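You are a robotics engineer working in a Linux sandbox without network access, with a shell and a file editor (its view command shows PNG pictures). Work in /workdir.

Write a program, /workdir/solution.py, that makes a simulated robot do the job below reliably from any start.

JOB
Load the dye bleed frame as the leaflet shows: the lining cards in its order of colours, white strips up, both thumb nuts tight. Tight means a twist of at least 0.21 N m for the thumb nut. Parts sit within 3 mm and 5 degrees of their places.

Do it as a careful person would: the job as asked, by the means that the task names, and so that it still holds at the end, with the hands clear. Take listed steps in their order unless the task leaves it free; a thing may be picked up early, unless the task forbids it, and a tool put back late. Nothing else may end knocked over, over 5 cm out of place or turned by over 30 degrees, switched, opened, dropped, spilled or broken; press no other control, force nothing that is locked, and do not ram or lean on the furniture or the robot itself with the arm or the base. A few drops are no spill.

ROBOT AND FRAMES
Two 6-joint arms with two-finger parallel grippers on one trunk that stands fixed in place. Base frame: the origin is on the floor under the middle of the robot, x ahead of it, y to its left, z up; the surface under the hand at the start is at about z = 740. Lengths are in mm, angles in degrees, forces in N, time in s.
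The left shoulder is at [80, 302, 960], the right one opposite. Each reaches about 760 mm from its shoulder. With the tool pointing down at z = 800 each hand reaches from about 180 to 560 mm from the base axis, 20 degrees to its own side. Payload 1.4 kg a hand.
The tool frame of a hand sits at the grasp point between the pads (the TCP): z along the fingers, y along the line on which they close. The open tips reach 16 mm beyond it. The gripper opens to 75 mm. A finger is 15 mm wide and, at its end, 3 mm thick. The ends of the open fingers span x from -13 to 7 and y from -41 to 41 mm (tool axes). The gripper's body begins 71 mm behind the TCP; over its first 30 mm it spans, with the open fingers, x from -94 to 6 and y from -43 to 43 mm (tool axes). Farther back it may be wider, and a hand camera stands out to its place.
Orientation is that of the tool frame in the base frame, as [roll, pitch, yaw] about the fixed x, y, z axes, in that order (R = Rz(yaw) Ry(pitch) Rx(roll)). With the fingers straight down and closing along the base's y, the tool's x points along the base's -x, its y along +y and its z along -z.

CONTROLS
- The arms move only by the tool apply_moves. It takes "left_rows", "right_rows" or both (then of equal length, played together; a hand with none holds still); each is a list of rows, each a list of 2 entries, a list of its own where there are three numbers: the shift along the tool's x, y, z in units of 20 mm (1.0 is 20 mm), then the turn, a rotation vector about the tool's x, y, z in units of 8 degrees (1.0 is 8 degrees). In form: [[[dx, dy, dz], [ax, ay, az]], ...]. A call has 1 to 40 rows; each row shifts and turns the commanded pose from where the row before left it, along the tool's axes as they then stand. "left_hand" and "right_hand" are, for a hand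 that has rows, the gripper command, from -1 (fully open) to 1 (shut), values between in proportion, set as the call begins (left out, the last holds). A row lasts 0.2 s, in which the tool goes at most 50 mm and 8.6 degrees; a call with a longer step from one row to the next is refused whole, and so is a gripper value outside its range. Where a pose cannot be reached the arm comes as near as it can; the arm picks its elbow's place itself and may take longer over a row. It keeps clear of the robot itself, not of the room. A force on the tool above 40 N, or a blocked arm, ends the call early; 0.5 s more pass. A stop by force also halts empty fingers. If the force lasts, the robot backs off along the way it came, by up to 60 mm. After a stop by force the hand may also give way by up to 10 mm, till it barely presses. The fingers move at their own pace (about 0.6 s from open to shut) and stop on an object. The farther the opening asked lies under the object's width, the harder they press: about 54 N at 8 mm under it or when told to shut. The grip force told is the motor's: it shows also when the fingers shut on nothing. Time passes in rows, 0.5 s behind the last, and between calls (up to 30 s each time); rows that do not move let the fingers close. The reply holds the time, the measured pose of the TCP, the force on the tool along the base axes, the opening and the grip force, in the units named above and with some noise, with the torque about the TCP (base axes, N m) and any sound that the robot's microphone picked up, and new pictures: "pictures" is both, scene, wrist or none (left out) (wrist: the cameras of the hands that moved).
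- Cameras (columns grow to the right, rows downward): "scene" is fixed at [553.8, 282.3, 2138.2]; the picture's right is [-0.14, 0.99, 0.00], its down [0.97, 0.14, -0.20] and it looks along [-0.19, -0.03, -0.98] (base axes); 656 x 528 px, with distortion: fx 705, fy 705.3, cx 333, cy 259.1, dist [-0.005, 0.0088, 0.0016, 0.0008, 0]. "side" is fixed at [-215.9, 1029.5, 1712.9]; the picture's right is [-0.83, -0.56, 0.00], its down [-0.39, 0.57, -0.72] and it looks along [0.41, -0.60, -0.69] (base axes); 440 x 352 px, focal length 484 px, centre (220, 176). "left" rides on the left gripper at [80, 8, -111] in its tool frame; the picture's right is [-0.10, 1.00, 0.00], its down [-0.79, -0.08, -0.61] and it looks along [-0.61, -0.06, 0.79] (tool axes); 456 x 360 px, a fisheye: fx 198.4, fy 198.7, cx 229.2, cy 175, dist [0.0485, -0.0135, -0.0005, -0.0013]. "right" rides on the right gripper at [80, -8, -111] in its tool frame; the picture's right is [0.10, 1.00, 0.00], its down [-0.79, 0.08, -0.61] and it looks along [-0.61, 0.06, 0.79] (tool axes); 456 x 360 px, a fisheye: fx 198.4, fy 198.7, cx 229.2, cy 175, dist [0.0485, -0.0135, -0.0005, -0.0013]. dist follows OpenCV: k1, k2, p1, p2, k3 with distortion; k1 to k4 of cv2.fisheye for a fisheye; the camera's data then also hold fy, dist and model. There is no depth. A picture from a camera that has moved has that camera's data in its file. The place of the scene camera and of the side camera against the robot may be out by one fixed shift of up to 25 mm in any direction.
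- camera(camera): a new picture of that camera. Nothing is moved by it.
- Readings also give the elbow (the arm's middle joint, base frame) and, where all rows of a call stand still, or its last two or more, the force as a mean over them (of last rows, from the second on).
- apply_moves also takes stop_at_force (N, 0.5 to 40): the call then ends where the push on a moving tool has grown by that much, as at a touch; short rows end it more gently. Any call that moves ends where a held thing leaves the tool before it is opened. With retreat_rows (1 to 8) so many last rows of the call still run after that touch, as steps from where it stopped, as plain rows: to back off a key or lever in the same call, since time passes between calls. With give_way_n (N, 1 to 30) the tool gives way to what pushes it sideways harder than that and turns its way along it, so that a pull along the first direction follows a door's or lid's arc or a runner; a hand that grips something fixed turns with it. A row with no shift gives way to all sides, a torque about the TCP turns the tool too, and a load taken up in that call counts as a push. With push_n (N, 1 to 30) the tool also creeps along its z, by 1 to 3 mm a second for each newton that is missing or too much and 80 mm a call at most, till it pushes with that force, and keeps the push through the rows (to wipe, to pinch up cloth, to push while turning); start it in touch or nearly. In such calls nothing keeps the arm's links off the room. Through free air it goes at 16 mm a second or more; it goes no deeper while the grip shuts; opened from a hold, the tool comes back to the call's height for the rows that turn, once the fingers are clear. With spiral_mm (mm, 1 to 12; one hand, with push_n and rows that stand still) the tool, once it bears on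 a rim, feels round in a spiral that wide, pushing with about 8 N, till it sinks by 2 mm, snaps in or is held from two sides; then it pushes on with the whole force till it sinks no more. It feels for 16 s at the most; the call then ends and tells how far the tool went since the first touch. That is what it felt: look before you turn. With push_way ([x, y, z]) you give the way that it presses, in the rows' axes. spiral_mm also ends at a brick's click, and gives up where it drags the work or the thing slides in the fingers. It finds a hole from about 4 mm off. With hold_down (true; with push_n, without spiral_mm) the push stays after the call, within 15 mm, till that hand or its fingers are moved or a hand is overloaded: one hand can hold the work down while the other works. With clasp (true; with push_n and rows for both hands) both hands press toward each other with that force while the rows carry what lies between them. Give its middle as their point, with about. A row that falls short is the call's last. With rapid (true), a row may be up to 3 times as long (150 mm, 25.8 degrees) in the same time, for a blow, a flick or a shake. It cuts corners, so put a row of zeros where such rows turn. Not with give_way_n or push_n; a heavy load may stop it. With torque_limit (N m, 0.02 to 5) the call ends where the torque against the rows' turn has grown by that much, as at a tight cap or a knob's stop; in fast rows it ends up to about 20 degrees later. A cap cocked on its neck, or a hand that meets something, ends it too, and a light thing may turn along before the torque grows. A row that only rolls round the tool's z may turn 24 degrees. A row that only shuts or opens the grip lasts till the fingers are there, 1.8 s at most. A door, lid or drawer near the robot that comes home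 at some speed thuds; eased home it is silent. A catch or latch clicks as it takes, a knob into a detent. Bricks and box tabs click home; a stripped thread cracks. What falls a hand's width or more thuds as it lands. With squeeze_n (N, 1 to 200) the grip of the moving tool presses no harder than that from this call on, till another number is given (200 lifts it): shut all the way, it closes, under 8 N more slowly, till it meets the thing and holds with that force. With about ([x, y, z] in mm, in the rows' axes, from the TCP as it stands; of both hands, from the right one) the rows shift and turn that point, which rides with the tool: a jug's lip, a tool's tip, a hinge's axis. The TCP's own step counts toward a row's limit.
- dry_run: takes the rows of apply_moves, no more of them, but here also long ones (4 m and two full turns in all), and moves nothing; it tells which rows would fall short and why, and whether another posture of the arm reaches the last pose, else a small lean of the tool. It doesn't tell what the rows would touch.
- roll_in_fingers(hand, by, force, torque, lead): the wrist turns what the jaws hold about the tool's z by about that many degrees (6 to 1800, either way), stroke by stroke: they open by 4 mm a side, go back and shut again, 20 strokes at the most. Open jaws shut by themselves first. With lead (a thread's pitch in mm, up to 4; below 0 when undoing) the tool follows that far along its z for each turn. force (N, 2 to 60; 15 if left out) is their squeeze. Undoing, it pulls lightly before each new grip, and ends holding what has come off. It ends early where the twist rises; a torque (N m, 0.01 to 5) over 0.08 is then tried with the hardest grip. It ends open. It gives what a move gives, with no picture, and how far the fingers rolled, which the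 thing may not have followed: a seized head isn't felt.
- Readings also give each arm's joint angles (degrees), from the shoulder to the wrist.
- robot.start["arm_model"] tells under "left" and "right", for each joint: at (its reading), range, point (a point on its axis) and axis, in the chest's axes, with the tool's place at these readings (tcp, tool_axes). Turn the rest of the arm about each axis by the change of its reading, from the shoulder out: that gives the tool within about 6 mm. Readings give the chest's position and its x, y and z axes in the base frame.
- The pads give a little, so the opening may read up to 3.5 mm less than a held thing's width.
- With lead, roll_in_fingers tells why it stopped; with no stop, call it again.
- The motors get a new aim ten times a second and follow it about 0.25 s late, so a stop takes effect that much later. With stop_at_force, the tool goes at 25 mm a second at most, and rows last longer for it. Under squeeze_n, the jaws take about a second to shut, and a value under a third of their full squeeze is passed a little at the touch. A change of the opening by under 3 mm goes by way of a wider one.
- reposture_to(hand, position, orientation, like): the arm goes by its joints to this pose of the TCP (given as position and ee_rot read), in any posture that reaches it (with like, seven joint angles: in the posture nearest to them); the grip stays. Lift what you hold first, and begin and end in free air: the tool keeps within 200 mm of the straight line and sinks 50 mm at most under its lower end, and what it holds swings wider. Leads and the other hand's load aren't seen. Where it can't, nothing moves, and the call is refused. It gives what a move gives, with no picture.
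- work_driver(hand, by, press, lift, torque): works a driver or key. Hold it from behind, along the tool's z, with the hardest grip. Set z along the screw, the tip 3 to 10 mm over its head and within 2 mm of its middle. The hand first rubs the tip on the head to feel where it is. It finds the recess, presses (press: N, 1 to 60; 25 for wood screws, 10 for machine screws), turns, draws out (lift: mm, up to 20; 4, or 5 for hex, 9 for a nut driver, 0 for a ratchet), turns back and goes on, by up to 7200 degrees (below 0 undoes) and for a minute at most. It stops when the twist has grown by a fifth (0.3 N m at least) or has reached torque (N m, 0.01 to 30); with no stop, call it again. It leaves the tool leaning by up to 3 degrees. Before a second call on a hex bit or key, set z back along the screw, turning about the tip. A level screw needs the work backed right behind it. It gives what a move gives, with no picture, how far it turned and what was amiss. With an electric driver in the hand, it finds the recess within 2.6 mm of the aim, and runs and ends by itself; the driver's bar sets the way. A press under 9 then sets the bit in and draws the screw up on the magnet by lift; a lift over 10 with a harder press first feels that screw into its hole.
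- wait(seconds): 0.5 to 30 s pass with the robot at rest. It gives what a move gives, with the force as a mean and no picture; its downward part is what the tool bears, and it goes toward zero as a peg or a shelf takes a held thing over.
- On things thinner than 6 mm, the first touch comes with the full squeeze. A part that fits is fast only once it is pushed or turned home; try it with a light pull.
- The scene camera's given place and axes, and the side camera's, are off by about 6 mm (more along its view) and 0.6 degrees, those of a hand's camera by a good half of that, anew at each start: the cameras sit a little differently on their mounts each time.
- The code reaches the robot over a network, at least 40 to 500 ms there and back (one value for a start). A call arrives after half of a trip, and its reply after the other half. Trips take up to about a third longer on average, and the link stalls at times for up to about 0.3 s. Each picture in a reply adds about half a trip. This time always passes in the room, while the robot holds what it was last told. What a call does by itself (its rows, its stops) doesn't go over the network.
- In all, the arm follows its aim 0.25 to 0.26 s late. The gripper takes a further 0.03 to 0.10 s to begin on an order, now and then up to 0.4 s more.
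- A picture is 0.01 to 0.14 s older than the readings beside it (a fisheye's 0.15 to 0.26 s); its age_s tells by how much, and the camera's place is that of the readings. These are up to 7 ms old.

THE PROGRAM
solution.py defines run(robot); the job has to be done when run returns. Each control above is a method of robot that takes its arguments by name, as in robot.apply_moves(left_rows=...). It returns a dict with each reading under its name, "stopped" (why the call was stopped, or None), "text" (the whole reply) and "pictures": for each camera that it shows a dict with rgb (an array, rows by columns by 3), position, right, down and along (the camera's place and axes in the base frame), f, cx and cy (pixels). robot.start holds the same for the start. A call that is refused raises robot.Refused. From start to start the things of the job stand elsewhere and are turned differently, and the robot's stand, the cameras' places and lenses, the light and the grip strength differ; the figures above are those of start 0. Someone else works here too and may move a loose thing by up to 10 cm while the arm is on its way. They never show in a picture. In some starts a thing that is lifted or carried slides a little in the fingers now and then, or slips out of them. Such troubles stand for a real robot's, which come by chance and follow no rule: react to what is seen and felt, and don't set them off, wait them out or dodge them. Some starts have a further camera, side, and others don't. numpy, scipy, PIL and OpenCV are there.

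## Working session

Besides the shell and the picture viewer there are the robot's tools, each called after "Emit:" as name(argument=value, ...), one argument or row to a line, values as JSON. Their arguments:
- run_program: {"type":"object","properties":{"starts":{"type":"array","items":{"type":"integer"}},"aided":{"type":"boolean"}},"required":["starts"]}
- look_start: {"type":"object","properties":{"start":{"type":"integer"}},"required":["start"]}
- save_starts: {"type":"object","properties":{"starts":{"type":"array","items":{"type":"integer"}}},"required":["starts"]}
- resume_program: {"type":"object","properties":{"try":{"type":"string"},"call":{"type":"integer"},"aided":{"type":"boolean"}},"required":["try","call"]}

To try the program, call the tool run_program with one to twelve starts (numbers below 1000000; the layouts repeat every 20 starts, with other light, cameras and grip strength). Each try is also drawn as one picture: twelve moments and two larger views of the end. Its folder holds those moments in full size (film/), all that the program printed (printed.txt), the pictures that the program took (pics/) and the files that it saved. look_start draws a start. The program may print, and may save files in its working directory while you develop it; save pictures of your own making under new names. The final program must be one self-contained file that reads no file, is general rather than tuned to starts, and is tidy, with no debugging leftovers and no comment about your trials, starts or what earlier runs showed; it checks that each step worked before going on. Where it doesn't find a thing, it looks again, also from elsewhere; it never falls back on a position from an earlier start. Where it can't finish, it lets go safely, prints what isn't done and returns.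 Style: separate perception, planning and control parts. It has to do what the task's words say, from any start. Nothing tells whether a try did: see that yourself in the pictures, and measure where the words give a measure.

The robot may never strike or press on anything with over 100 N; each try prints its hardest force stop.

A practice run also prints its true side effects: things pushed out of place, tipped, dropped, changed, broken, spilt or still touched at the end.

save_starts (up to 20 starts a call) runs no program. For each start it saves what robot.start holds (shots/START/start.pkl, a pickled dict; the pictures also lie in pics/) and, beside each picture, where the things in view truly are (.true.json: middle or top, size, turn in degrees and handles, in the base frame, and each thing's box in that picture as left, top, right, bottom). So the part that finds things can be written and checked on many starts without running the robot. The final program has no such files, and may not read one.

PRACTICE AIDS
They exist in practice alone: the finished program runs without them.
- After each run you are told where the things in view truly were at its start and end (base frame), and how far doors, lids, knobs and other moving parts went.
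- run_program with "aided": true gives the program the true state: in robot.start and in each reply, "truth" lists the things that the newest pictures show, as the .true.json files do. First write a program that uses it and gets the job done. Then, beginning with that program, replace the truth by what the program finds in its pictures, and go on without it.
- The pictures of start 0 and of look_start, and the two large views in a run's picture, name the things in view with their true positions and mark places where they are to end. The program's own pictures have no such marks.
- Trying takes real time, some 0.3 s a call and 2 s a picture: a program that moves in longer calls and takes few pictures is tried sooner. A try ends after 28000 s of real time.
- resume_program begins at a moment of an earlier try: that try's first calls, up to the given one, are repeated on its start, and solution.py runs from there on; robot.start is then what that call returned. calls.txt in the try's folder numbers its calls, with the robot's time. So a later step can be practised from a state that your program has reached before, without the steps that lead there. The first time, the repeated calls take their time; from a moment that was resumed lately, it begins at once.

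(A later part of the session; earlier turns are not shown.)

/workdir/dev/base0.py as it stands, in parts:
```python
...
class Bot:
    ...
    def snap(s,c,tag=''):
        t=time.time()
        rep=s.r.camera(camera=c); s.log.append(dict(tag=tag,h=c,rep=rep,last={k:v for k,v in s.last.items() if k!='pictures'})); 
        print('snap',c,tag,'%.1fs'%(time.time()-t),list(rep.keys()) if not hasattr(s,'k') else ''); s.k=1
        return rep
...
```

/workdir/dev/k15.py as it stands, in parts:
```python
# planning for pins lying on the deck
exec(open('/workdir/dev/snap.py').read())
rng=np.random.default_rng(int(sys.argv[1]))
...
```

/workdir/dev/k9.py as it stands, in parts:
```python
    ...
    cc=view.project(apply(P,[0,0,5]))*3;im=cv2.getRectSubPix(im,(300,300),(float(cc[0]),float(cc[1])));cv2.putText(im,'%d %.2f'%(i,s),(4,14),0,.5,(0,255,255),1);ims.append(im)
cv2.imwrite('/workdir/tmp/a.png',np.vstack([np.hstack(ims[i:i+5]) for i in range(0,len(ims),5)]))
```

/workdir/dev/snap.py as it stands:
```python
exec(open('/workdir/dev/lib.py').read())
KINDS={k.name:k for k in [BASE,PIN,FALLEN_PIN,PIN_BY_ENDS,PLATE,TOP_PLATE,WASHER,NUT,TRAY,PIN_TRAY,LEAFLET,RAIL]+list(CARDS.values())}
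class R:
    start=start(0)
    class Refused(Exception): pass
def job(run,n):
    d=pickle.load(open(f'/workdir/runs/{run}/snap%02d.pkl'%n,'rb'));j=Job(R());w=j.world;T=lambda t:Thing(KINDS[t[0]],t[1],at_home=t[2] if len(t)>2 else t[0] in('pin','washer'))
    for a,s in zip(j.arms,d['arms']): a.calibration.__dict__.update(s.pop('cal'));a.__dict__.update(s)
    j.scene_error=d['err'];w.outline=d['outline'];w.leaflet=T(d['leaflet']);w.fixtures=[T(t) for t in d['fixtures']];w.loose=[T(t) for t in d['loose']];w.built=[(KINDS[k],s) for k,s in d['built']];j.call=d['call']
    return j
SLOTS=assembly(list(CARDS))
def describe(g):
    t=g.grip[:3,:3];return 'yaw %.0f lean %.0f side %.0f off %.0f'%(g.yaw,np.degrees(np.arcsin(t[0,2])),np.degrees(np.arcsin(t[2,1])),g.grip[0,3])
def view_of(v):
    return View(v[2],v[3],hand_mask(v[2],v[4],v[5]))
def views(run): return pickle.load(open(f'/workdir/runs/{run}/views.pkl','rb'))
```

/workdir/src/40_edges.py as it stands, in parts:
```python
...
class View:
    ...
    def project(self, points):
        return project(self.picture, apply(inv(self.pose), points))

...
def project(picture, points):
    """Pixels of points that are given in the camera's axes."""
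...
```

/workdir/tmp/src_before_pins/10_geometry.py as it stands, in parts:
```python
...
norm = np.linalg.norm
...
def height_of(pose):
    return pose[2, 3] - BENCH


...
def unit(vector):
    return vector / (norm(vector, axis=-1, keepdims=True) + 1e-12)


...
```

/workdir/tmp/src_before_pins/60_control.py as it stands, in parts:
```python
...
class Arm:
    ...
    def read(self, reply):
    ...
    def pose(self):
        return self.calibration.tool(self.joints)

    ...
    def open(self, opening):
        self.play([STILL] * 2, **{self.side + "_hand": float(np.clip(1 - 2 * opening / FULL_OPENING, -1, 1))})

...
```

```bash
cd /workdir; awk '$2=="#98",$2=="#103"' runs/027_start3018/out.txt | cut -c1-140 | head -12; awk '$2=="#182",$2=="#189"' runs/027_start2007/out.txt | cut -c1-140 | head -12;  awk '$2=="#76",$2=="#81"' runs/027_start2005/out.txt | cut -c1-140 | head -12; grep -A3 "#220 " runs/027_start3000/out.txt | cut -c1-100 | head -3;  awk '$2=="#224",$2=="#245"' runs/027_start3000/out.txt | cut -c1-240 | head -24; sed -n 60,229p src/40_edges.py
```

```text
 214.5 #98     level base [-3.23 -1.64 -0.23  0.21 -0.34 -0.34] sup 0.86 ev 123 z -0.2 v044
 214.5 #98   from frame pin 0 v045
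 214.5 #98 pick right fallen pin [ 457.13 -198.28  758.  ]
 222.4 #101     level fallen pin [-0.05 -2.    0.    0.    0.   -1.5 ] sup 0.46 ev 0 z 18.0 v046
 222.4 #101     level fallen pin [-1.2  -6.21  0.    0.    0.    7.5 ] sup 0.24 ev 0 z 18.0 v047
 222.4 #101 !!! TROUBLE the fallen pin is not where it was
 230.4 #104 survey [('tray', 426, -563, 0), ('tray', 393, 28, 0), ('pin t', 288, -286, 0), ('base', 461, -204, 0), ('washe', 265, -254, 12),
 230.4 #104    true pins [([460.0, -203.0, 763.0], -88.0, 90)]
 230.4 #105 === FILL 1 pin
 243.9 #108     level base [ 1.1  -3.13 -0.95 -0.12 -0.18  0.14] sup 0.94 ev 162 z -1.0 v049
 243.9 #108     seated pin [-0.77  1.13 -2.   -0.26  0.5  -0.  ] sup 0.29 ev -6 z 1.2 v050
 243.9 #108   NOT FILLED
 413.7 #182     level base [ 3.99  0.91  0.35  0.05 -0.2   0.55] sup 0.91 ev 123 z 0.4 v094
 413.7 #182     level fallen pin [ 1.1   3.97  0.    0.    0.   -1.5 ] sup 0.57 ev 0 z 18.0 v095
 413.7 #182     level fallen pin [ 2.08 -6.76  0.    0.    0.    9.  ] sup 0.17 ev 0 z 18.0 v096
 413.7 #182 pick left fallen pin [580.63 284.33 758.  ]
 416.2 #184     level base [-2.03 -0.08  0.18  0.09 -0.16 -0.28] sup 0.90 ev 110 z 0.2 v097
 416.2 #184     level fallen pin [1. 0. 0. 0. 0. 0.] sup 0.60 ev 0 z 18.0 v098
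 416.2 #184     level fallen pin [ 1.73 -6.86  0.    0.    0.    6.  ] sup 0.16 ev 0 z 18.0 v099
 421.2 #187     level fallen pin [0. 0. 0. 0. 0. 3.] sup 0.43 ev 0 z 18.0 v100
 421.2 #187 !!! TROUBLE the fallen pin is not where it was
 429.5 #190 survey [('tray', 474, -56, 0), ('tray', 508, 566, 0), ('pin t', 437, 212, 0), ('base', 588, 270, 0), ('washe', 410, 240, 12), ('
 429.5 #190    true pins [([589.0, 279.0, 763.0], -78.0, 90)]
 429.5 #191 === FILL 2 pin
 173.1 #76     level pin [-6.19  5.01  0.84 -0.15  0.05 -0.  ] sup 0.86 ev 23 z 18.8 v036
 173.1 #76 pick left pin [487.57 151.85 758.  ]
 179.1 #79     level pin [ 0.15 -2.27 -0.18  0.09 -0.11 -0.  ] sup 0.53 ev -1 z 17.8 v037
 179.1 #79     level pin [ 3.99 10.84 -0.19  0.09 -0.15  0.  ] sup 0.47 ev -4 z 17.8 v038
 179.1 #79 !!! TROUBLE the pin is not where it was
 186.3 #82 survey [('tray', 383, -141, 0), ('tray', 405, 449, 0), ('pin t', 272, 188, 0), ('base', 465, 132, 0), ('washe', 246, 218, 12), ('
 186.3 #82    true pins [([493.0, 145.0, 788.0], 178.0, 0)]
 186.3 #83 === FILL 1 pin
 199.3 #86     level base [-2.17 -2.91 -0.51  0.16 -0.3   0.61] sup 0.90 ev 136 z -0.5 v040
 199.3 #86     seated pin [ 0.32  0.86 -1.57 -0.07 -1.4  -0.  ] sup 0.35 ev -3 z 2.0 v041
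 199.3 #86   NOT FILLED
 202.9 #88     level base [ 2.57 -1.18 -1.44 -0.08 -0.27  0.21] sup 0.94 ev 161 z -1.4 v042
 480.5 #220 survey [('tray', 409, 557, 0), ('tray', 403, -59, 0), ('pin t', 295, 185, 0), ('base', 4
 480.5 #220    true pins [([504.0, 289.0, 788.0], 107.0, 0)]
 480.5 #221 === FILL 2 pin
 495.1 #224     level base [ 0.87  2.85 -0.66 -0.35 -0.26  0.03] sup 0.89 ev 136 z -0.7 v088
 495.1 #224     seated pin [ 0.89  0.53  5.66  0.33 -0.03  0.  ] sup 0.45 ev -3 z 8.7 v089
 495.1 #224   NOT FILLED
 499.7 #226     level base [ 1.33 -2.68 -0.87 -0.29 -0.12  0.27] sup 0.97 ev 183 z -0.9 v090
 499.7 #226     seated pin [ 0.69  1.15 -1.16  0.66 -0.22 -0.  ] sup 0.54 ev 4 z 1.7 v091
 499.7 #226   NOT FILLED
 506.3 #228     level base [-1.83  4.12 -1.31  0.18  0.35 -0.35] sup 0.87 ev 132 z -1.3 v092
 506.3 #228     seated pin [-2.8  -2.84  2.47 -0.3   1.53  0.  ] sup 0.82 ev 10 z 5.4 v093
 506.3 #228 RETRIEVE
 506.3 #228   suspects [('pin', array([498., 286., 758.]), 0, 0), ('pin', array([321., 250., 744.]), -94, 0), ('pin', array([318., 206., 744.]), -94, 0), ('pin', array([315., 162., 744.]), -94, 0)]
 512.9 #230     level pin [ 5.44 -0.28 -1.34  0.04 -0.28 -0.  ] sup 0.54 ev 1 z 16.7 v094
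 517.9 #232     level pin [-0.45 -5.82 -0.    0.02  0.11 -0.  ] sup 0.31 ev -3 z 4.0 v095
 520.6 #234     level pin [-0.7  -5.7  -0.    0.02  0.06 -0.  ] sup 0.37 ev -2 z 4.0 v096
 523.6 #236     level pin [-1.28 -6.57  0.   -0.02 -0.02 -0.  ] sup 0.25 ev -6 z 4.0 v097
 529.6 #239     level base [ 1.79 -3.3  -0.61 -0.14 -0.29  0.39] sup 0.92 ev 136 z -0.6 v098
 529.6 #239   from frame pin 1 v099
 536.0 #241     level base [ 0.08 -0.75 -1.09 -0.11 -0.1  -0.11] sup 0.97 ev 184 z -1.1 v100
 536.0 #241   from frame pin 1 v101
 544.7 #243     level base [-1.56  3.91 -1.49  0.22  0.26 -0.22] sup 0.87 ev 126 z -1.5 v102
 544.7 #243   from frame pin 1 v103
 551.3 #245   seek fallen pin [] v104
        view = copy.copy(self)
        view.dark = self.covered(holes)
        view.blind = self.blind | (cv2.dilate(view.dark.astype(np.uint8), np.ones((5, 5), np.uint8)) > view.dark)
        return view

    def within(self, corners):
        """The same view, blind to what lies outside the convex hull of some points."""
        view, mask = copy.copy(self), np.zeros(self.blind.shape, np.uint8)
        cv2.fillConvexPoly(mask, cv2.convexHull(np.round(self.project(corners)).astype(np.int32)), 1)
        view.blind = self.blind | (cv2.dilate(mask, np.ones((7, 7), np.uint8)) == 0)
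        return view

    def contrast(self, pixels, normals, offsets, tones):
        """The change of light across edges, sampled along their normals at the given offsets."""
        across = np.r_[offsets - 0.5, offsets + 0.5]
        values = sample(self.light, pixels[:, None] + across[None, :, None] * normals[:, None])
        inner, outer = np.split(values, 2, axis=1)
        size = norm(inner - outer, axis=2)
        right_way = (inner - outer).sum(axis=2) * tones[:, None] >= 0
        return size * right_way, np.sqrt((inner + outer).mean(axis=2).clip(0) + 0.04)

    def edges(self, pixels, normals, tones, radius):
        """Where edges lie along each normal, and how strong they are (0 where there is none)."""
        offsets, (u, v) = np.arange(-radius - 0.5, radius + 0.51, 0.25), np.round(pixels).astype(int).T
        tones = np.where(self.dark[v, u], 1, tones)
        size, level = self.contrast(pixels, normals, offsets, tones)
        before, here, after = size[:, :-4], size[:, 2:-2], size[:, 4:]
        peak = (here >= size[:, 1:-3]) & (here > size[:, 3:-1]) & (before > 0) & (after > 0)
        refined = 0.25 * (after - before) / np.maximum(2 * here - before - after, 1e-6)
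        strength = here / level[:, 2:-2]
        return offsets[2:-2] + refined.clip(-0.3, 0.3), strength * (peak & (strength > FAINTEST_EDGE))


def camera_pose(picture):
    return np.vstack([np.column_stack([picture[name] for name in ("right", "down", "along", "position")]), [0, 0, 0, 1]])


def project(picture, points):
    """Pixels of points that are given in the camera's axes."""
    x, y, z = np.moveaxis(points, -1, 0)
    k = picture.get("dist", np.zeros(5))
    if picture.get("model") == "fisheye":
        radius = np.hypot(x, y) + 1e-9
        angle = np.minimum(np.arctan2(radius, z), 1.4)
        scale = angle * np.polyval([k[3], k[2], k[1], k[0], 1.0], angle ** 2) / radius
        x, y = x * scale, y * scale
    else:
        x, y = x / np.maximum(z, 1.0), y / np.maximum(z, 1.0)
        square = np.minimum(x * x + y * y, 2.0)
        scale = np.polyval([k[4], k[1], k[0], 1.0], square)
        x, y = (x * scale + 2 * k[2] * x * y + k[3] * (square + 2 * x * x),
                y * scale + k[2] * (square + 2 * y * y) + 2 * k[3] * x * y)
    return np.stack([picture["f"] * x + picture["cx"], picture.get("fy", picture["f"]) * y + picture["cy"]], -1)


def sample(image, pixels, interpolation=cv2.INTER_CUBIC):
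    return cv2.remap(image, pixels.astype(np.float32), None, interpolation, borderMode=cv2.BORDER_REPLICATE)


def hand_mask(picture, mount, opening):
    """The pixels of a hand camera's picture that show the hand itself, or nothing."""
    mask = np.zeros(picture["rgb"].shape[:2], np.uint8)
    finger = np.vstack([FINGER_OUTLINE, FINGER_ROOT]) + [0, opening / 2, 0]
    for sign in (1, -1):
        corners = project(picture, apply(inv(mount), finger * [1, sign, 1]))
        cv2.fillPoly(mask, [np.round(corners).astype(np.int32)], 1)
    mask[int(project(picture, apply(inv(mount), [0, 0, -52]))[1]):] = 1
    rows, columns = np.indices(mask.shape)
    mask[np.hypot(columns - picture["cx"], rows - picture["cy"]) > 1.1 * picture["f"]] = 1
    return cv2.dilate(mask, np.ones((7, 7), np.uint8)) > 0


def visible_outline(view, solids, pose, others=()):
    """The outline of the solids without what they, other (solids, pose) pairs or the hand hide."""
    outline = np.vstack([solid.outline(apply(inv(pose), view.pose[:3, 3])) for solid in solids])
    outline = outline[view.shows(view.project(apply(pose, outline[:, :3])))]
    points = apply(pose, outline[:, :3])
    return outline[~(view.hidden(points, [(solids, pose)], -0.3) | view.hidden(points, others, 1.2))]


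def in_picture(view, outline, pose):
    """Pixels of an outline, and the normals that point out of the solid."""
    pixels = view.project(apply(pose, outline[:, :3]))
    along = unit(view.project(apply(pose, outline[:, :3] + 0.1 * outline[:, 3:6])) - pixels)
    return pixels, np.c_[-along[:, 1], along[:, 0]]


def search(view, solids, pose, ranges, others=(), pivot=ORIGIN):
    """The pose, among all combinations of six ranges of steps, whose outline meets most edges."""
    outline = visible_outline(view, solids, pose, others)
    if len(outline) < 6:
        return pose
    outline = outline[::1 + len(outline) // 150]
    _, normals = in_picture(view, outline, pose)
    smooth = cv2.GaussianBlur(np.sqrt(view.light), (0, 0), 0.9)
    slopes = [cv2.Sobel(smooth, cv2.CV_32F, *order, scale=1 / 8) for order in ((1, 0), (0, 1))]
    shifts = np.array(list(itertools.product(*ranges[:3])), float)
    best_score, best = -np.inf, pose
    for turns in itertools.product(*ranges[3:]):
        turned = motion(np.r_[ORIGIN, turns], pivot)
        pixels = view.project(apply(pose, apply(turned, outline[:, :3])[None] + shifts[:, None]))
        du, dv = (sample(slope, pixels, cv2.INTER_LINEAR) for slope in slopes)
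        across = du * normals[:, :1] + dv * normals[:, 1:]
        along = du * normals[:, 1:] - dv * normals[:, :1]
        size = norm(across, axis=2) * (across.sum(axis=2) * outline[:, 6] <= 0)
        size = (size - norm(along, axis=2)).clip(0)
        scores = (size / (size + 0.04) * view.shows(pixels)).mean(axis=1)
        if scores.max() > best_score:
            best_score, best = scores.max(), pose @ shift(*shifts[scores.argmax()]) @ turned
    return best


class Fit:
    """A fitted pose, the share of the outline that has an edge, the evidence that speaks for it
    (clear edges less missing ones), and the edges' information."""

    def __init__(self, pose, support=0.0, evidence=0.0, information=None):
        self.pose, self.support, self.evidence, self.information = pose, support, evidence, information


def fit(view, solids, pose, spread, others=(), expected=None, radii=(3.0, 2.0, 1.25, 1.25), pivot=ORIGIN):
    """Moves the outline onto the picture's edges; `spread` ties its six freedoms to `expected`."""
    expected = pose if expected is None else expected
    stiffness = np.diag(1 / np.square(np.asarray(spread, float)))
    for radius in radii:
        outline = visible_outline(view, solids, pose, others)
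        if len(outline) < 6:
            return Fit(pose)
        pixels, normals = in_picture(view, outline, pose)
        effects = np.column_stack([
            ((view.project(apply(pose @ motion(step, pivot), outline[:, :3])) - pixels) * normals).sum(axis=1)
            for step in 0.01 * np.eye(6)]) / 0.01
        offsets, strengths = view.edges(pixels, normals, outline[:, 6], radius)
        strayed, change, rows = as_step(inv(expected) @ pose, pivot), np.zeros(6), np.arange(len(outline))
        for scale in radius * np.array([0.7, 0.5, 0.35, 0.35]):
            misses = offsets - (effects @ change)[:, None]
            chosen = (np.sqrt(strengths) * np.exp(-(misses / radius) ** 2)).argmax(axis=1)
            miss, strength = misses[rows, chosen], strengths[rows, chosen]
            weights = strength / (strength + 0.04) / (1 + (miss / scale) ** 2) ** 2 / EDGE_NOISE ** 2
            information = effects.T @ (weights[:, None] * effects)
            change = np.linalg.solve(information + stiffness,
                                     effects.T @ (weights * offsets[rows, chosen]) - stiffness @ strayed)
        pose = pose @ motion(change, pivot)
    met, clarity = (strength > 0) & (np.abs(miss) < 0.7), strength / (strength + 0.04) * np.exp(-(miss / 0.8) ** 2)
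    return Fit(pose, met.mean(), np.sum(clarity - 0.3), information)


class Fingers:
    """The outline of both fingers at some opening."""

    planes = None

    def __init__(self, opening):
        corners = FINGER_OUTLINE + [0, opening / 2, 0]
        one = np.vstack([line(start, end, -1, trim=0.8) for start, end in zip(corners[:-1], corners[1:])])
        self.edges = np.vstack([one, reversed_outline(one * [1, -1, 1, 1, -1, 1, 1])])

    def outline(self, eye):
        return self.edges


def measure_mount(picture, side, opening):
    """The hand camera's true pose in the tool frame, from where it sees the fingers."""
    view, fingers = View(picture, np.eye(4)), [Fingers(opening)]
    nominal = inv(camera_mount(side))
    start = search(view, fingers, nominal, [span(9), span(9), span(5, 5), [0], [0], [0]])
    found = fit(view, fingers, start, [4, 4, 4, 0.3, 0.3, 0.3], expected=nominal, radii=(5, 4, 3, 2, 1.25, 1.25))
    return inv(found.pose), found.support
```

```bash
cd /workdir; cat > dev/k16.py <<'E'
# raw crops around the base in hand views: RUN:n ...
exec(open('/workdir/dev/snap.py').read())
ims=[];cache={}
for a in sys.argv[1:]:
    run,n=a.split(':');run='027_start'+run if '_' not in run else run
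    V,F=cache.setdefault(run,None) or views(run);cache[run]=V,F
    f=[x for x in F if x[0]==int(n)][0];v=view_of(V[f[2]])
    c=v.project(f[5][:3,3]+[0,0,25*(f[3]=='base')+20*(f[3]=='pin')])
    raw=cv2.resize(v.rgb[:,:,::-1],None,fx=3,fy=3,interpolation=cv2.INTER_CUBIC)
    im=cv2.getRectSubPix(raw,(400,400),(float(c[0]*3),float(c[1]*3)));cv2.putText(im,a,(4,14),0,.5,(0,255,255),1);ims.append(im)
while len(ims)%4: ims.append(ims[0]*0)
cv2.imwrite('/workdir/tmp/a.png',np.vstack([np.hstack(ims[i:i+4]) for i in range(0,len(ims),4)]))
E
python3 dev/k16.py 3018:44 3018:46 2007:98 2007:100 2005:36 2005:37 3000:88 3000:90 3000:92 3000:94 2005:40 2005:42; sed -n 1,59p src/40_edges.py; cat src/42_spotting.py
```

```text
# ======================================================================================
# Perception: pictures, and the fitting of outlines to their edges.
# ======================================================================================

EDGE_NOISE = 0.45
FAINTEST_EDGE = 0.03
LEAST_SUPPORT = 0.55


class View:
    """A picture with its camera's pose. `blind` marks the pixels that are to be ignored, `dark`
    those in which anything shows lighter than its background."""

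    def __init__(self, picture, pose, blind=None):
        self.picture, self.pose = picture, pose
        self.rgb = picture["rgb"]
        self.light = cv2.GaussianBlur((self.rgb.astype(np.float32) / 255) ** 2.2, (0, 0), 0.6)
        self.dark = np.zeros(self.rgb.shape[:2], bool)
        self.blind = self.dark if blind is None else blind

    def tints(self):
        return tint_shares(self)

    def project(self, points):
        return project(self.picture, apply(inv(self.pose), points))

    def shows(self, pixels):
        rows, columns = self.blind.shape
        u, v = np.moveaxis(np.round(pixels).astype(int), -1, 0)
        inside = (u >= 3) & (u < columns - 3) & (v >= 3) & (v < rows - 3)
        return inside & ~self.blind[np.clip(v, 0, rows - 1), np.clip(u, 0, columns - 1)]

    def hidden(self, points, shapes, margin=0.0):
        """Which points lie behind some (solids, pose) pairs that are grown by a margin."""
        hidden = np.zeros(points[..., 0].size, bool)
        for solids, pose in shapes:
            eye, local = apply(inv(pose), self.pose[:3, 3]), apply(inv(pose), points.reshape(-1, 3))
            for solid in solids:
                hidden |= hides(solid, eye, local, margin)
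        return hidden.reshape(points.shape[:-1])

    def covered(self, shapes):
        """The pixels that some shapes cover."""
        mask = np.zeros(self.blind.shape, np.uint8)
        for solids, pose in shapes:
            for solid in solids:
                pixels = self.project(apply(pose, solid.corners()))
                cv2.fillConvexPoly(mask, cv2.convexHull(np.round(pixels).astype(np.int32)), 1)
        return mask > 0

    def without(self, shapes):
        """The same view, blind to what the shapes hide."""
        view = copy.copy(self)
        view.blind = self.blind | self.covered(shapes)
        return view

    def against(self, holes):
        """The same view, knowing of some dark holes and blind to their rims."""
# ======================================================================================
# Perception: spotting things by their colours, in a picture redrawn as seen from above.
# ======================================================================================

# Each tint as log(red / green), log(blue / green) and log(brightness / the bench's).
PALETTE = [("bench", -0.75, 0.28, 0.0), ("bench", -0.42, 0.20, 0.2), ("bench", -0.85, 0.30, -0.4),
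           ("tan", 0.02, -0.16, 0.25), ("tan", 0.04, -0.20, -0.1), ("tan", 0.05, -0.22, -0.4), ("tan", 0.28, -0.17, -0.4),
           ("pale", -0.03, -0.03, 0.45), ("pale", -0.06, 0.01, 0.0),
           ("dark", -0.05, 0.03, -0.8), ("dark", -0.45, 0.22, -0.8),
           ("yellow", 0.15, -0.58, 0.0), ("yellow", 0.12, -0.45, -0.5), ("yellow", 0.02, -0.33, 0.5),
           ("red", 0.62, 0.02, -0.55), ("green", -0.52, -0.36, -0.55), ("purple", 0.24, 0.48, -0.75)]
TINTS = sorted({entry[0] for entry in PALETTE})
MIXTURES = {"filled": set(TINTS) - {"bench"}, "plain": {"pale", "tan"}, "bright": {"pale", "tan", "yellow"},
            "steel": {"pale", "dark"}}
SHADING = {"pale": 0.6, "dark": -0.6}


def tint_shares(view):
    """For each tint and mixture, a one in the pixels whose colour is nearest to it; and the colour
    itself in the palette's terms."""
    red, green, blue = np.moveaxis(cv2.GaussianBlur(view.rgb.astype(np.float32), (0, 0), 0.6) + 4, -1, 0)
    colour = np.log(np.dstack([red / green, blue / green, 0.3 * red + 0.59 * green + 0.11 * blue]))
    bench = colour[(blue > 1.5 * red) & (green > 1.2 * red) & (blue > 70)]
    _, cast, brightness = np.median(bench, axis=0) - PALETTE[0][1:] if len(bench) > 500 else (0, 0, np.log(140))
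    colour -= np.float32([0, np.clip(cast, -0.06, 0.06), brightness])
    nearest = np.argmin([norm((colour - entry[1:]) * [1, 1, 0.4], axis=2) for entry in PALETTE], axis=0)
    labels = np.array([TINTS.index(entry[0]) for entry in PALETTE])[nearest]
    shares = {tint: (labels == index).astype(np.float32) for index, tint in enumerate(TINTS)}
    mixtures = {name: sum(shares[tint] for tint in tints) for name, tints in MIXTURES.items()}
    return {**shares, **mixtures, "not steel": 1 - mixtures["steel"], "colour": colour, "shade": colour[..., 2]}


def compared(view, earlier):
    """A fixed camera's view in which all counts as steel that has changed since an earlier picture.
    Changes of hue count most, since those of brightness may be shadows."""
    now, then = (np.log(cv2.GaussianBlur(picture["rgb"].astype(np.float32), (0, 0), 0.6) + 20)
                 for picture in (view.picture, earlier))
    change = now - then - np.median(now - then, axis=(0, 1))
    steel = (6 * norm(change - 0.75 * change.mean(axis=2, keepdims=True), axis=2) - 0.4).clip(0, 1)
    view = copy.copy(view)
    view.tints = {**view.tints, "steel": steel, "not steel": 1 - steel}
    return view


class Chart:
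    """A view's tints on a square grid that lies in the x-y plane of a pose."""

    def __init__(self, view, pose, half_size, cell):
        self.view, self.cell = view, cell
        self.points = apply(pose, grid(*half_size, cell))
        self.pixels = view.project(self.points)
        self.seen = view.shows(self.pixels)

    def share(self, tint):
        return sample(self.view.tints[tint], self.pixels, cv2.INTER_LINEAR) * self.seen

    def bench_outline(self):
        """The corners of the convex hull of what shows of the bench."""
        bare = cv2.morphologyEx((self.share("bench") > 0.5).astype(np.uint8), cv2.MORPH_OPEN, np.ones((7, 7)))
        return cv2.convexHull(self.points[bare > 0, :2].astype(np.float32))[:, 0]


def grid(half_x, half_y, cell):
    x, y = span(half_x, cell), span(half_y, cell)
    return np.dstack(np.meshgrid(x, y, indexing="ij") + (np.zeros((len(x), len(y))),))


def depth_within(corners, points):
    """How far points lie inside a convex outline."""
    along = unit(np.roll(corners, -1, axis=0) - corners)
    inward = np.c_[-along[:, 1], along[:, 0]]
    return (points[..., :2] @ inward.T - (corners * inward).sum(axis=1)).min(axis=-1)


def stencils(solids, yaw, cell):
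    """Weights for the mean over each tint of a thing, and for the mean over a band around it."""
    radius = max(solid.reach for solid in solids) + 5 * cell + 4
    points = apply(turn(z=-yaw), grid(radius, radius, cell))
    painted = np.full(points.shape[:2], "", object)
    for solid in solids:
        if solid.tint:
            painted[solid.covers(points)] = solid.tint
    distance = cv2.distanceTransform((painted == "").astype(np.uint8), cv2.DIST_L2, 3) * cell
    areas = {tint: painted == tint for tint in set(painted.ravel()) - {""}}
    areas["around"] = (distance > 1.5 * cell) & (distance < 3 * cell + 4)
    return {name: (area / area.sum()).astype(np.float32) for name, area in areas.items()}


def spot(view, kind, centre, half_size, cell, count=1, allowed=None):
    """The best matches of a kind of thing that lies at the height of `centre`: (score, pose)."""
    chart, body = Chart(view, shift(*centre[:2], centre[2] + kind.face), half_size, cell), kind.solids[0]
    shares = {solid.tint: chart.share(solid.tint) for solid in kind.solids if solid.tint}
    shade = chart.share("shade").clip(-1.0, 0.6)
    best, best_yaw = np.zeros(shade.shape), np.zeros(shade.shape)
    for yaw in [0.0] if kind.is_round else np.arange(0.0, kind.period, 4.0):
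        weights = stencils(kind.solids, yaw, cell)
        around = weights.pop("around")
        score = mean_by(shares[body.tint] + SHADING.get(body.tint, 0.0) * shade, weights.pop(body.tint) - around)
        for tint, inside in weights.items():
            score *= 0.3 + 0.7 * np.sqrt(mean_by(shares[tint], inside).clip(0))
        best_yaw[score > best] = yaw
        best = np.maximum(best, score)
    if allowed is not None:
        best *= allowed(chart.points)
    found = []
    for _ in range(count):
        at = np.unravel_index(best.argmax(), best.shape)
        found.append((best[at], lying(*chart.points[at][:2], best_yaw[at], centre[2] - BENCH)))
        best[norm(chart.points - chart.points[at], axis=2) < max(0.9 * kind.width, body.reach)] = 0
    return found


def mean_by(image, weights):
    return cv2.filter2D(image, -1, weights, borderType=cv2.BORDER_CONSTANT)
```

View /workdir/tmp/a.png

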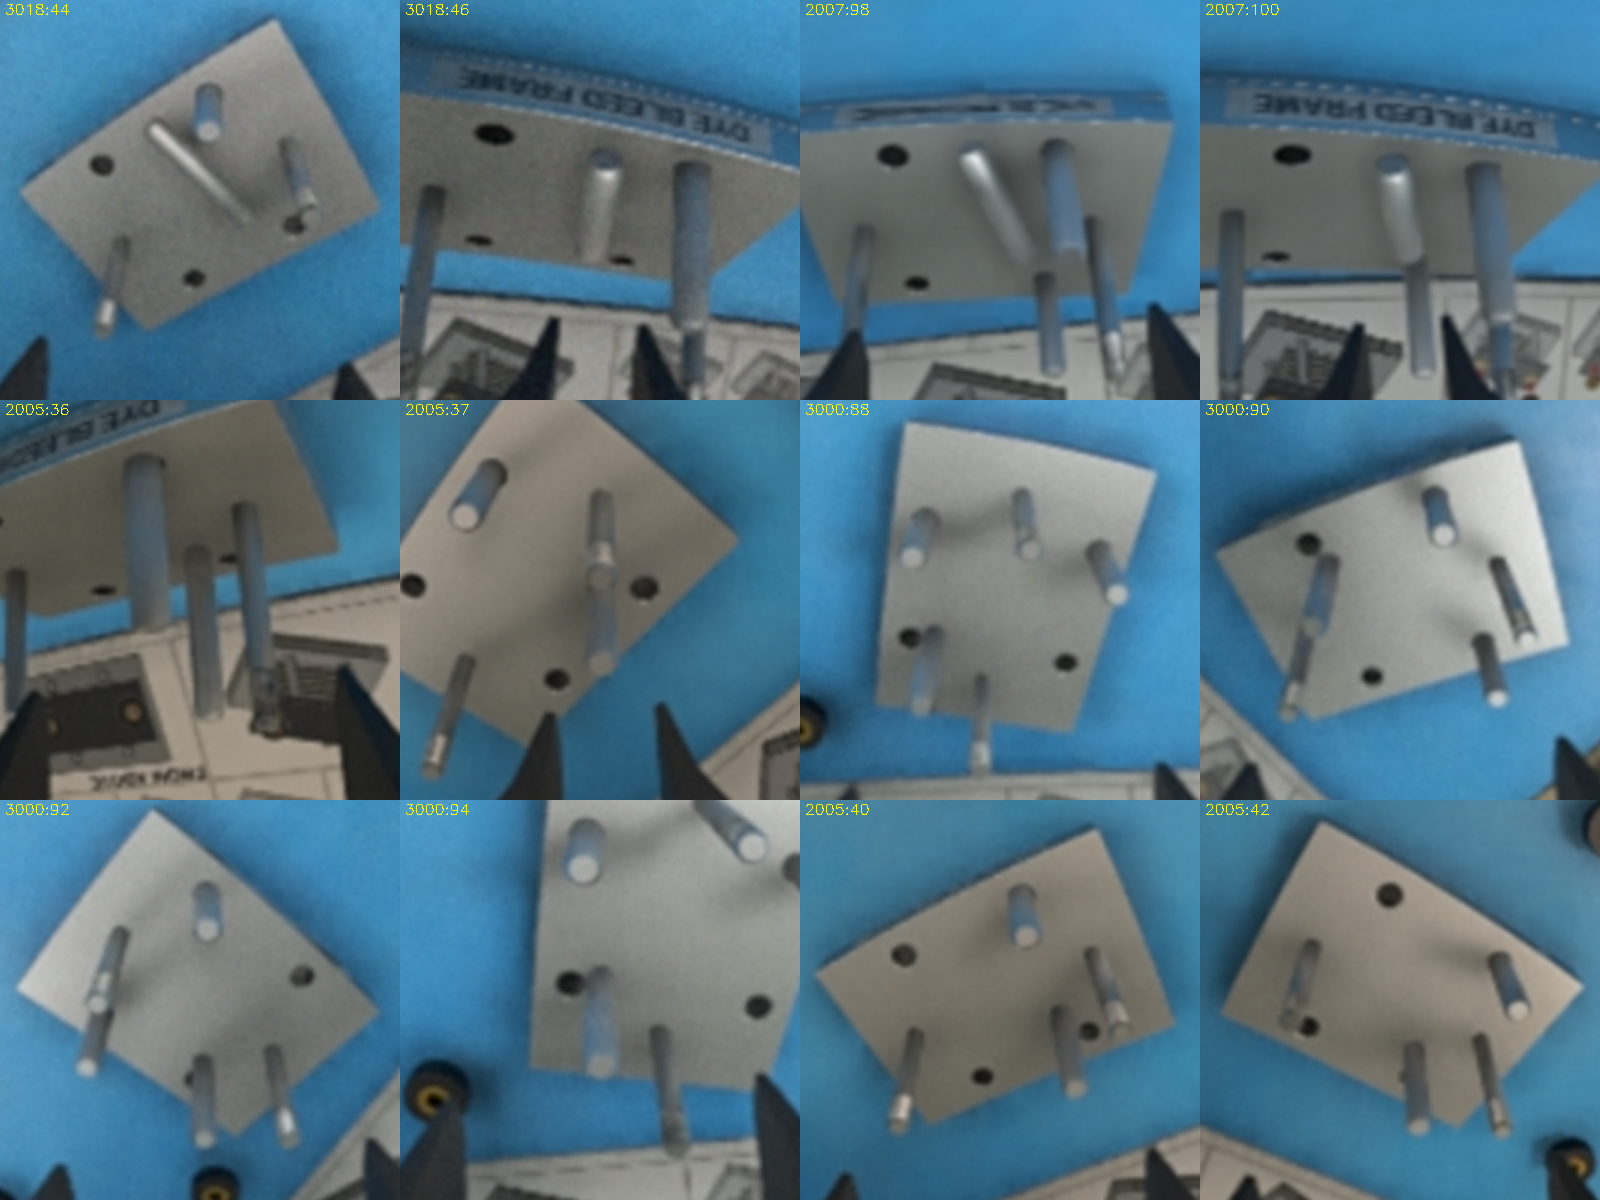

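```bash
cd /workdir; cat > dev/k17.py <<'E'
exec(open('/workdir/dev/snap.py').read())
real=[];ghost=[];rs=[];gs=[]
for d in sorted(glob.glob('/workdir/runs/02[67]_start*')):
    run=d.split('/')[-1];V,F=views(run);last=None
    for n,tag,vi,kn,p0,p1,oth in F:
        if tag=='level' and (kn.startswith('fallen') or kn=='pin') and vi!=last:
            last=vi;T=V[vi][7] or [];T=T['things'] if isinstance(T,dict) else T
            v=view_of(V[vi]);steep=unit(v.pose[:3,3]-p1[:3,3])[2]
            l=[x for x in open(d+'/out.txt') if ' v%03d'%n in x][0];sup=float(l.split('sup ')[1][:4])
            if kn=='pin':
                if abs(height_of(p0)-4)<.5: continue
                r=any('pin' in t['name'] and not 30<t['tilt']<150 and norm(np.array(t['centre'][:2])-p1[:2,3])<20 and t['centre'][2]!=774 for t in T)
                (rs if r else gs).append('%.2f/%s'%(sup,l.split('ev ')[1].split()[0]))
            elif steep>.5:
                r=any('pin' in t['name'] and 30<t['tilt']<150 and norm(np.array(t['centre'][:2])-p1[:2,3])<28 for t in T)
                (real if r else ghost).append((round(sup,2),run[-4:],n,int(height_of(p1))))
print('real',len(real),sorted(real)[:32]);print('ghost',len(ghost),sorted(ghost)[::-1][:24]);print('standing real',sorted(rs));print('ghost',len(gs),sorted(gs)[::-1][:20])
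E
python3 dev/k17.py
```

```text
real 167 [(0.25, '2003', 422, 10), (0.27, '2003', 410, 10), (0.44, '2014', 24, 10), (0.49, '3018', 37, 18), (0.49, '3018', 91, 18), (0.5, '2003', 150, 10), (0.51, '3018', 55, 18), (0.52, '2003', 214, 10), (0.52, '2003', 461, 10), (0.53, '2003', 42, 11), (0.53, '2003', 183, 10), (0.53, '2003', 251, 10), (0.53, '2003', 313, 10), (0.53, '2003', 430, 10), (0.54, '2003', 76, 10), (0.54, '2003', 116, 11), (0.54, '2003', 282, 10), (0.54, '2003', 344, 10), (0.55, '2003', 375, 10), (0.55, '2003', 406, 10), (0.55, '2003', 418, 10), (0.57, '2007', 95, 17), (0.6, '2007', 98, 18), (0.63, '2007', 183, 18), (0.64, '2007', 180, 17), (0.73, '3000', 57, 0), (0.8, '2018', 117, 9), (0.81, '2014', 31, 11), (0.81, '2016', 98, 10), (0.82, '2007', 32, 9), (0.84, '3000', 51, 0), (0.86, '2018', 76, 0)]
ghost 103 [(0.97, '3014', 57, 4), (0.95, '3014', 107, 4), (0.94, '3014', 109, 4), (0.86, '3014', 96, 12), (0.85, '3014', 77, 4), (0.84, '3014', 288, 4), (0.84, '3014', 98, 4), (0.84, '2005', 244, 0), (0.8, '3014', 94, 15), (0.8, '3014', 92, 13), (0.78, '3014', 293, 15), (0.78, '3014', 148, 4), (0.78, '3014', 146, 4), (0.77, '3014', 82, 15), (0.76, '2005', 248, 0), (0.75, '3014', 286, 11), (0.75, '3014', 144, 11), (0.75, '3014', 84, 15), (0.74, '3018', 162, 2), (0.74, '3014', 125, 4), (0.73, '2005', 247, 0), (0.73, '2003', 68, 0), (0.72, '3014', 290, 9), (0.72, '2012', 252, 0)]
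standing real ['0.44/-2', '0.53/-1', '0.54/1', '0.55/6', '0.59/4', '0.59/5', '0.63/8', '0.63/8', '0.66/11', '0.67/11', '0.69/15', '0.69/9', '0.71/8', '0.72/11', '0.73/10', '0.73/11', '0.74/11', '0.74/15', '0.74/8', '0.76/15', '0.76/15', '0.78/11', '0.80/8', '0.81/12', '0.81/12', '0.81/15', '0.81/17', '0.82/16', '0.84/14', '0.85/15', '0.85/21', '0.86/23', '0.88/12', '0.88/21', '0.88/23', '0.89/20', '0.89/22', '0.89/25', '0.89/25', '0.91/13', '0.91/22', '0.93/14', '0.93/8', '0.94/20', '0.95/21', '0.96/24', '0.97/33', '1.00/17', '1.00/19', '1.00/34']
ghost 51 ['0.51/3', '0.35/-8', '0.34/-7', '0.32/-8', '0.32/-7', '0.31/-7', '0.30/-8', '0.30/-7', '0.27/-9', '0.27/-8', '0.27/-12', '0.26/-9', '0.26/-8', '0.26/-7', '0.26/-12', '0.26/-12', '0.26/-11', '0.25/-7', '0.24/-8', '0.24/-13']
```

```bash
cd /workdir; grep "suspects\|seek fallen pin \[a" runs/027_start3014/out.txt | head -4| sed 's/array//g; s/  */ /g' | cut -c1-330; grep "suspects" runs/027_start2003/out.txt | head -1| sed 's/array//g; s/  */ /g' | cut -c1-330; grep "seek fallen pin \[a" runs/027_*/out.txt | sed 's/array//g; s/  */ /g; s/runs.027_start//; s/.out.txt//' | awk '{print $1,$7,$8,$9,$10}' | tr '\n' ';' | cut -c1-1500; python3 dev/k16.py 3014:57 3014:107 2003:42 2003:410 026_start2014:24 2005:244 3000:57 3000:51
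```

```text
 190.6 #92 suspects [('pin', ([356., 314., 744.]), -88, 0), ('pin', ([357., 270., 744.]), -88, 0)]
 219.6 #103 seek fallen pin [([ 331. , -138.1])] v046
 317.1 #136 suspects [('pin', ([356., 314., 744.]), -88, 0), ('pin', ([357., 270., 744.]), -88, 0)]
 346.4 #147 seek fallen pin [([300.06, -86.22])] v075
 227.4 #105 suspects [('fallen pin', ([580., 362., 751.]), 164, 22), ('pin', ([564., 331., 758.]), 0, 0), ('pin', ([408., 335., 744.]), -89, 0), ('pin', ([409., 292., 744.]), -89, 0)]
2003: [([282.93, 329.43])] v062 ;2003: [([263.46, 570.82])] v173 ;2005: [([621.12, -62.03])] v140 ;2005: [([587.63, 338.24])] v168 ;2005: [([610.41, 377.58])] v196 ;2005: [([619.81, -63.63])] v216 ;2005:1047.2 460. , -463.56])] v243;2005:1232.4 71.33])] v277  ;2005:1699.8 378.51])] v364  ;2007:1225.7 32.02])] v295  ;2007:1585.4 , -29.97])] v374 ;2012:1027.8 71.93])] v243  ;2012:1190.3 112.64])] v280  ;2012:1471.0 -47.04])] v339  ;3000:1035.1 370.65])] v196  ;3014: [([ 331. , -138.1])];3014: [([300.06, -86.22])] v075 ;3016: [([271.17, 208.82])] v093 ;3016:1012.8 189.56])] v195  ;3016:1187.9 188.06])] v227  ;3016:1502.6 239.44])] v288  ;3016:1812.7 639.41, -161.5 ])] v346;3016:1954.3 268.5 , -131.01])] v374;3018: [([497. , -70.5])] v157;3018: [([ 628.9 , -449.49])];3018:1274.2 494.68, -141.09])] v300 ;
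```

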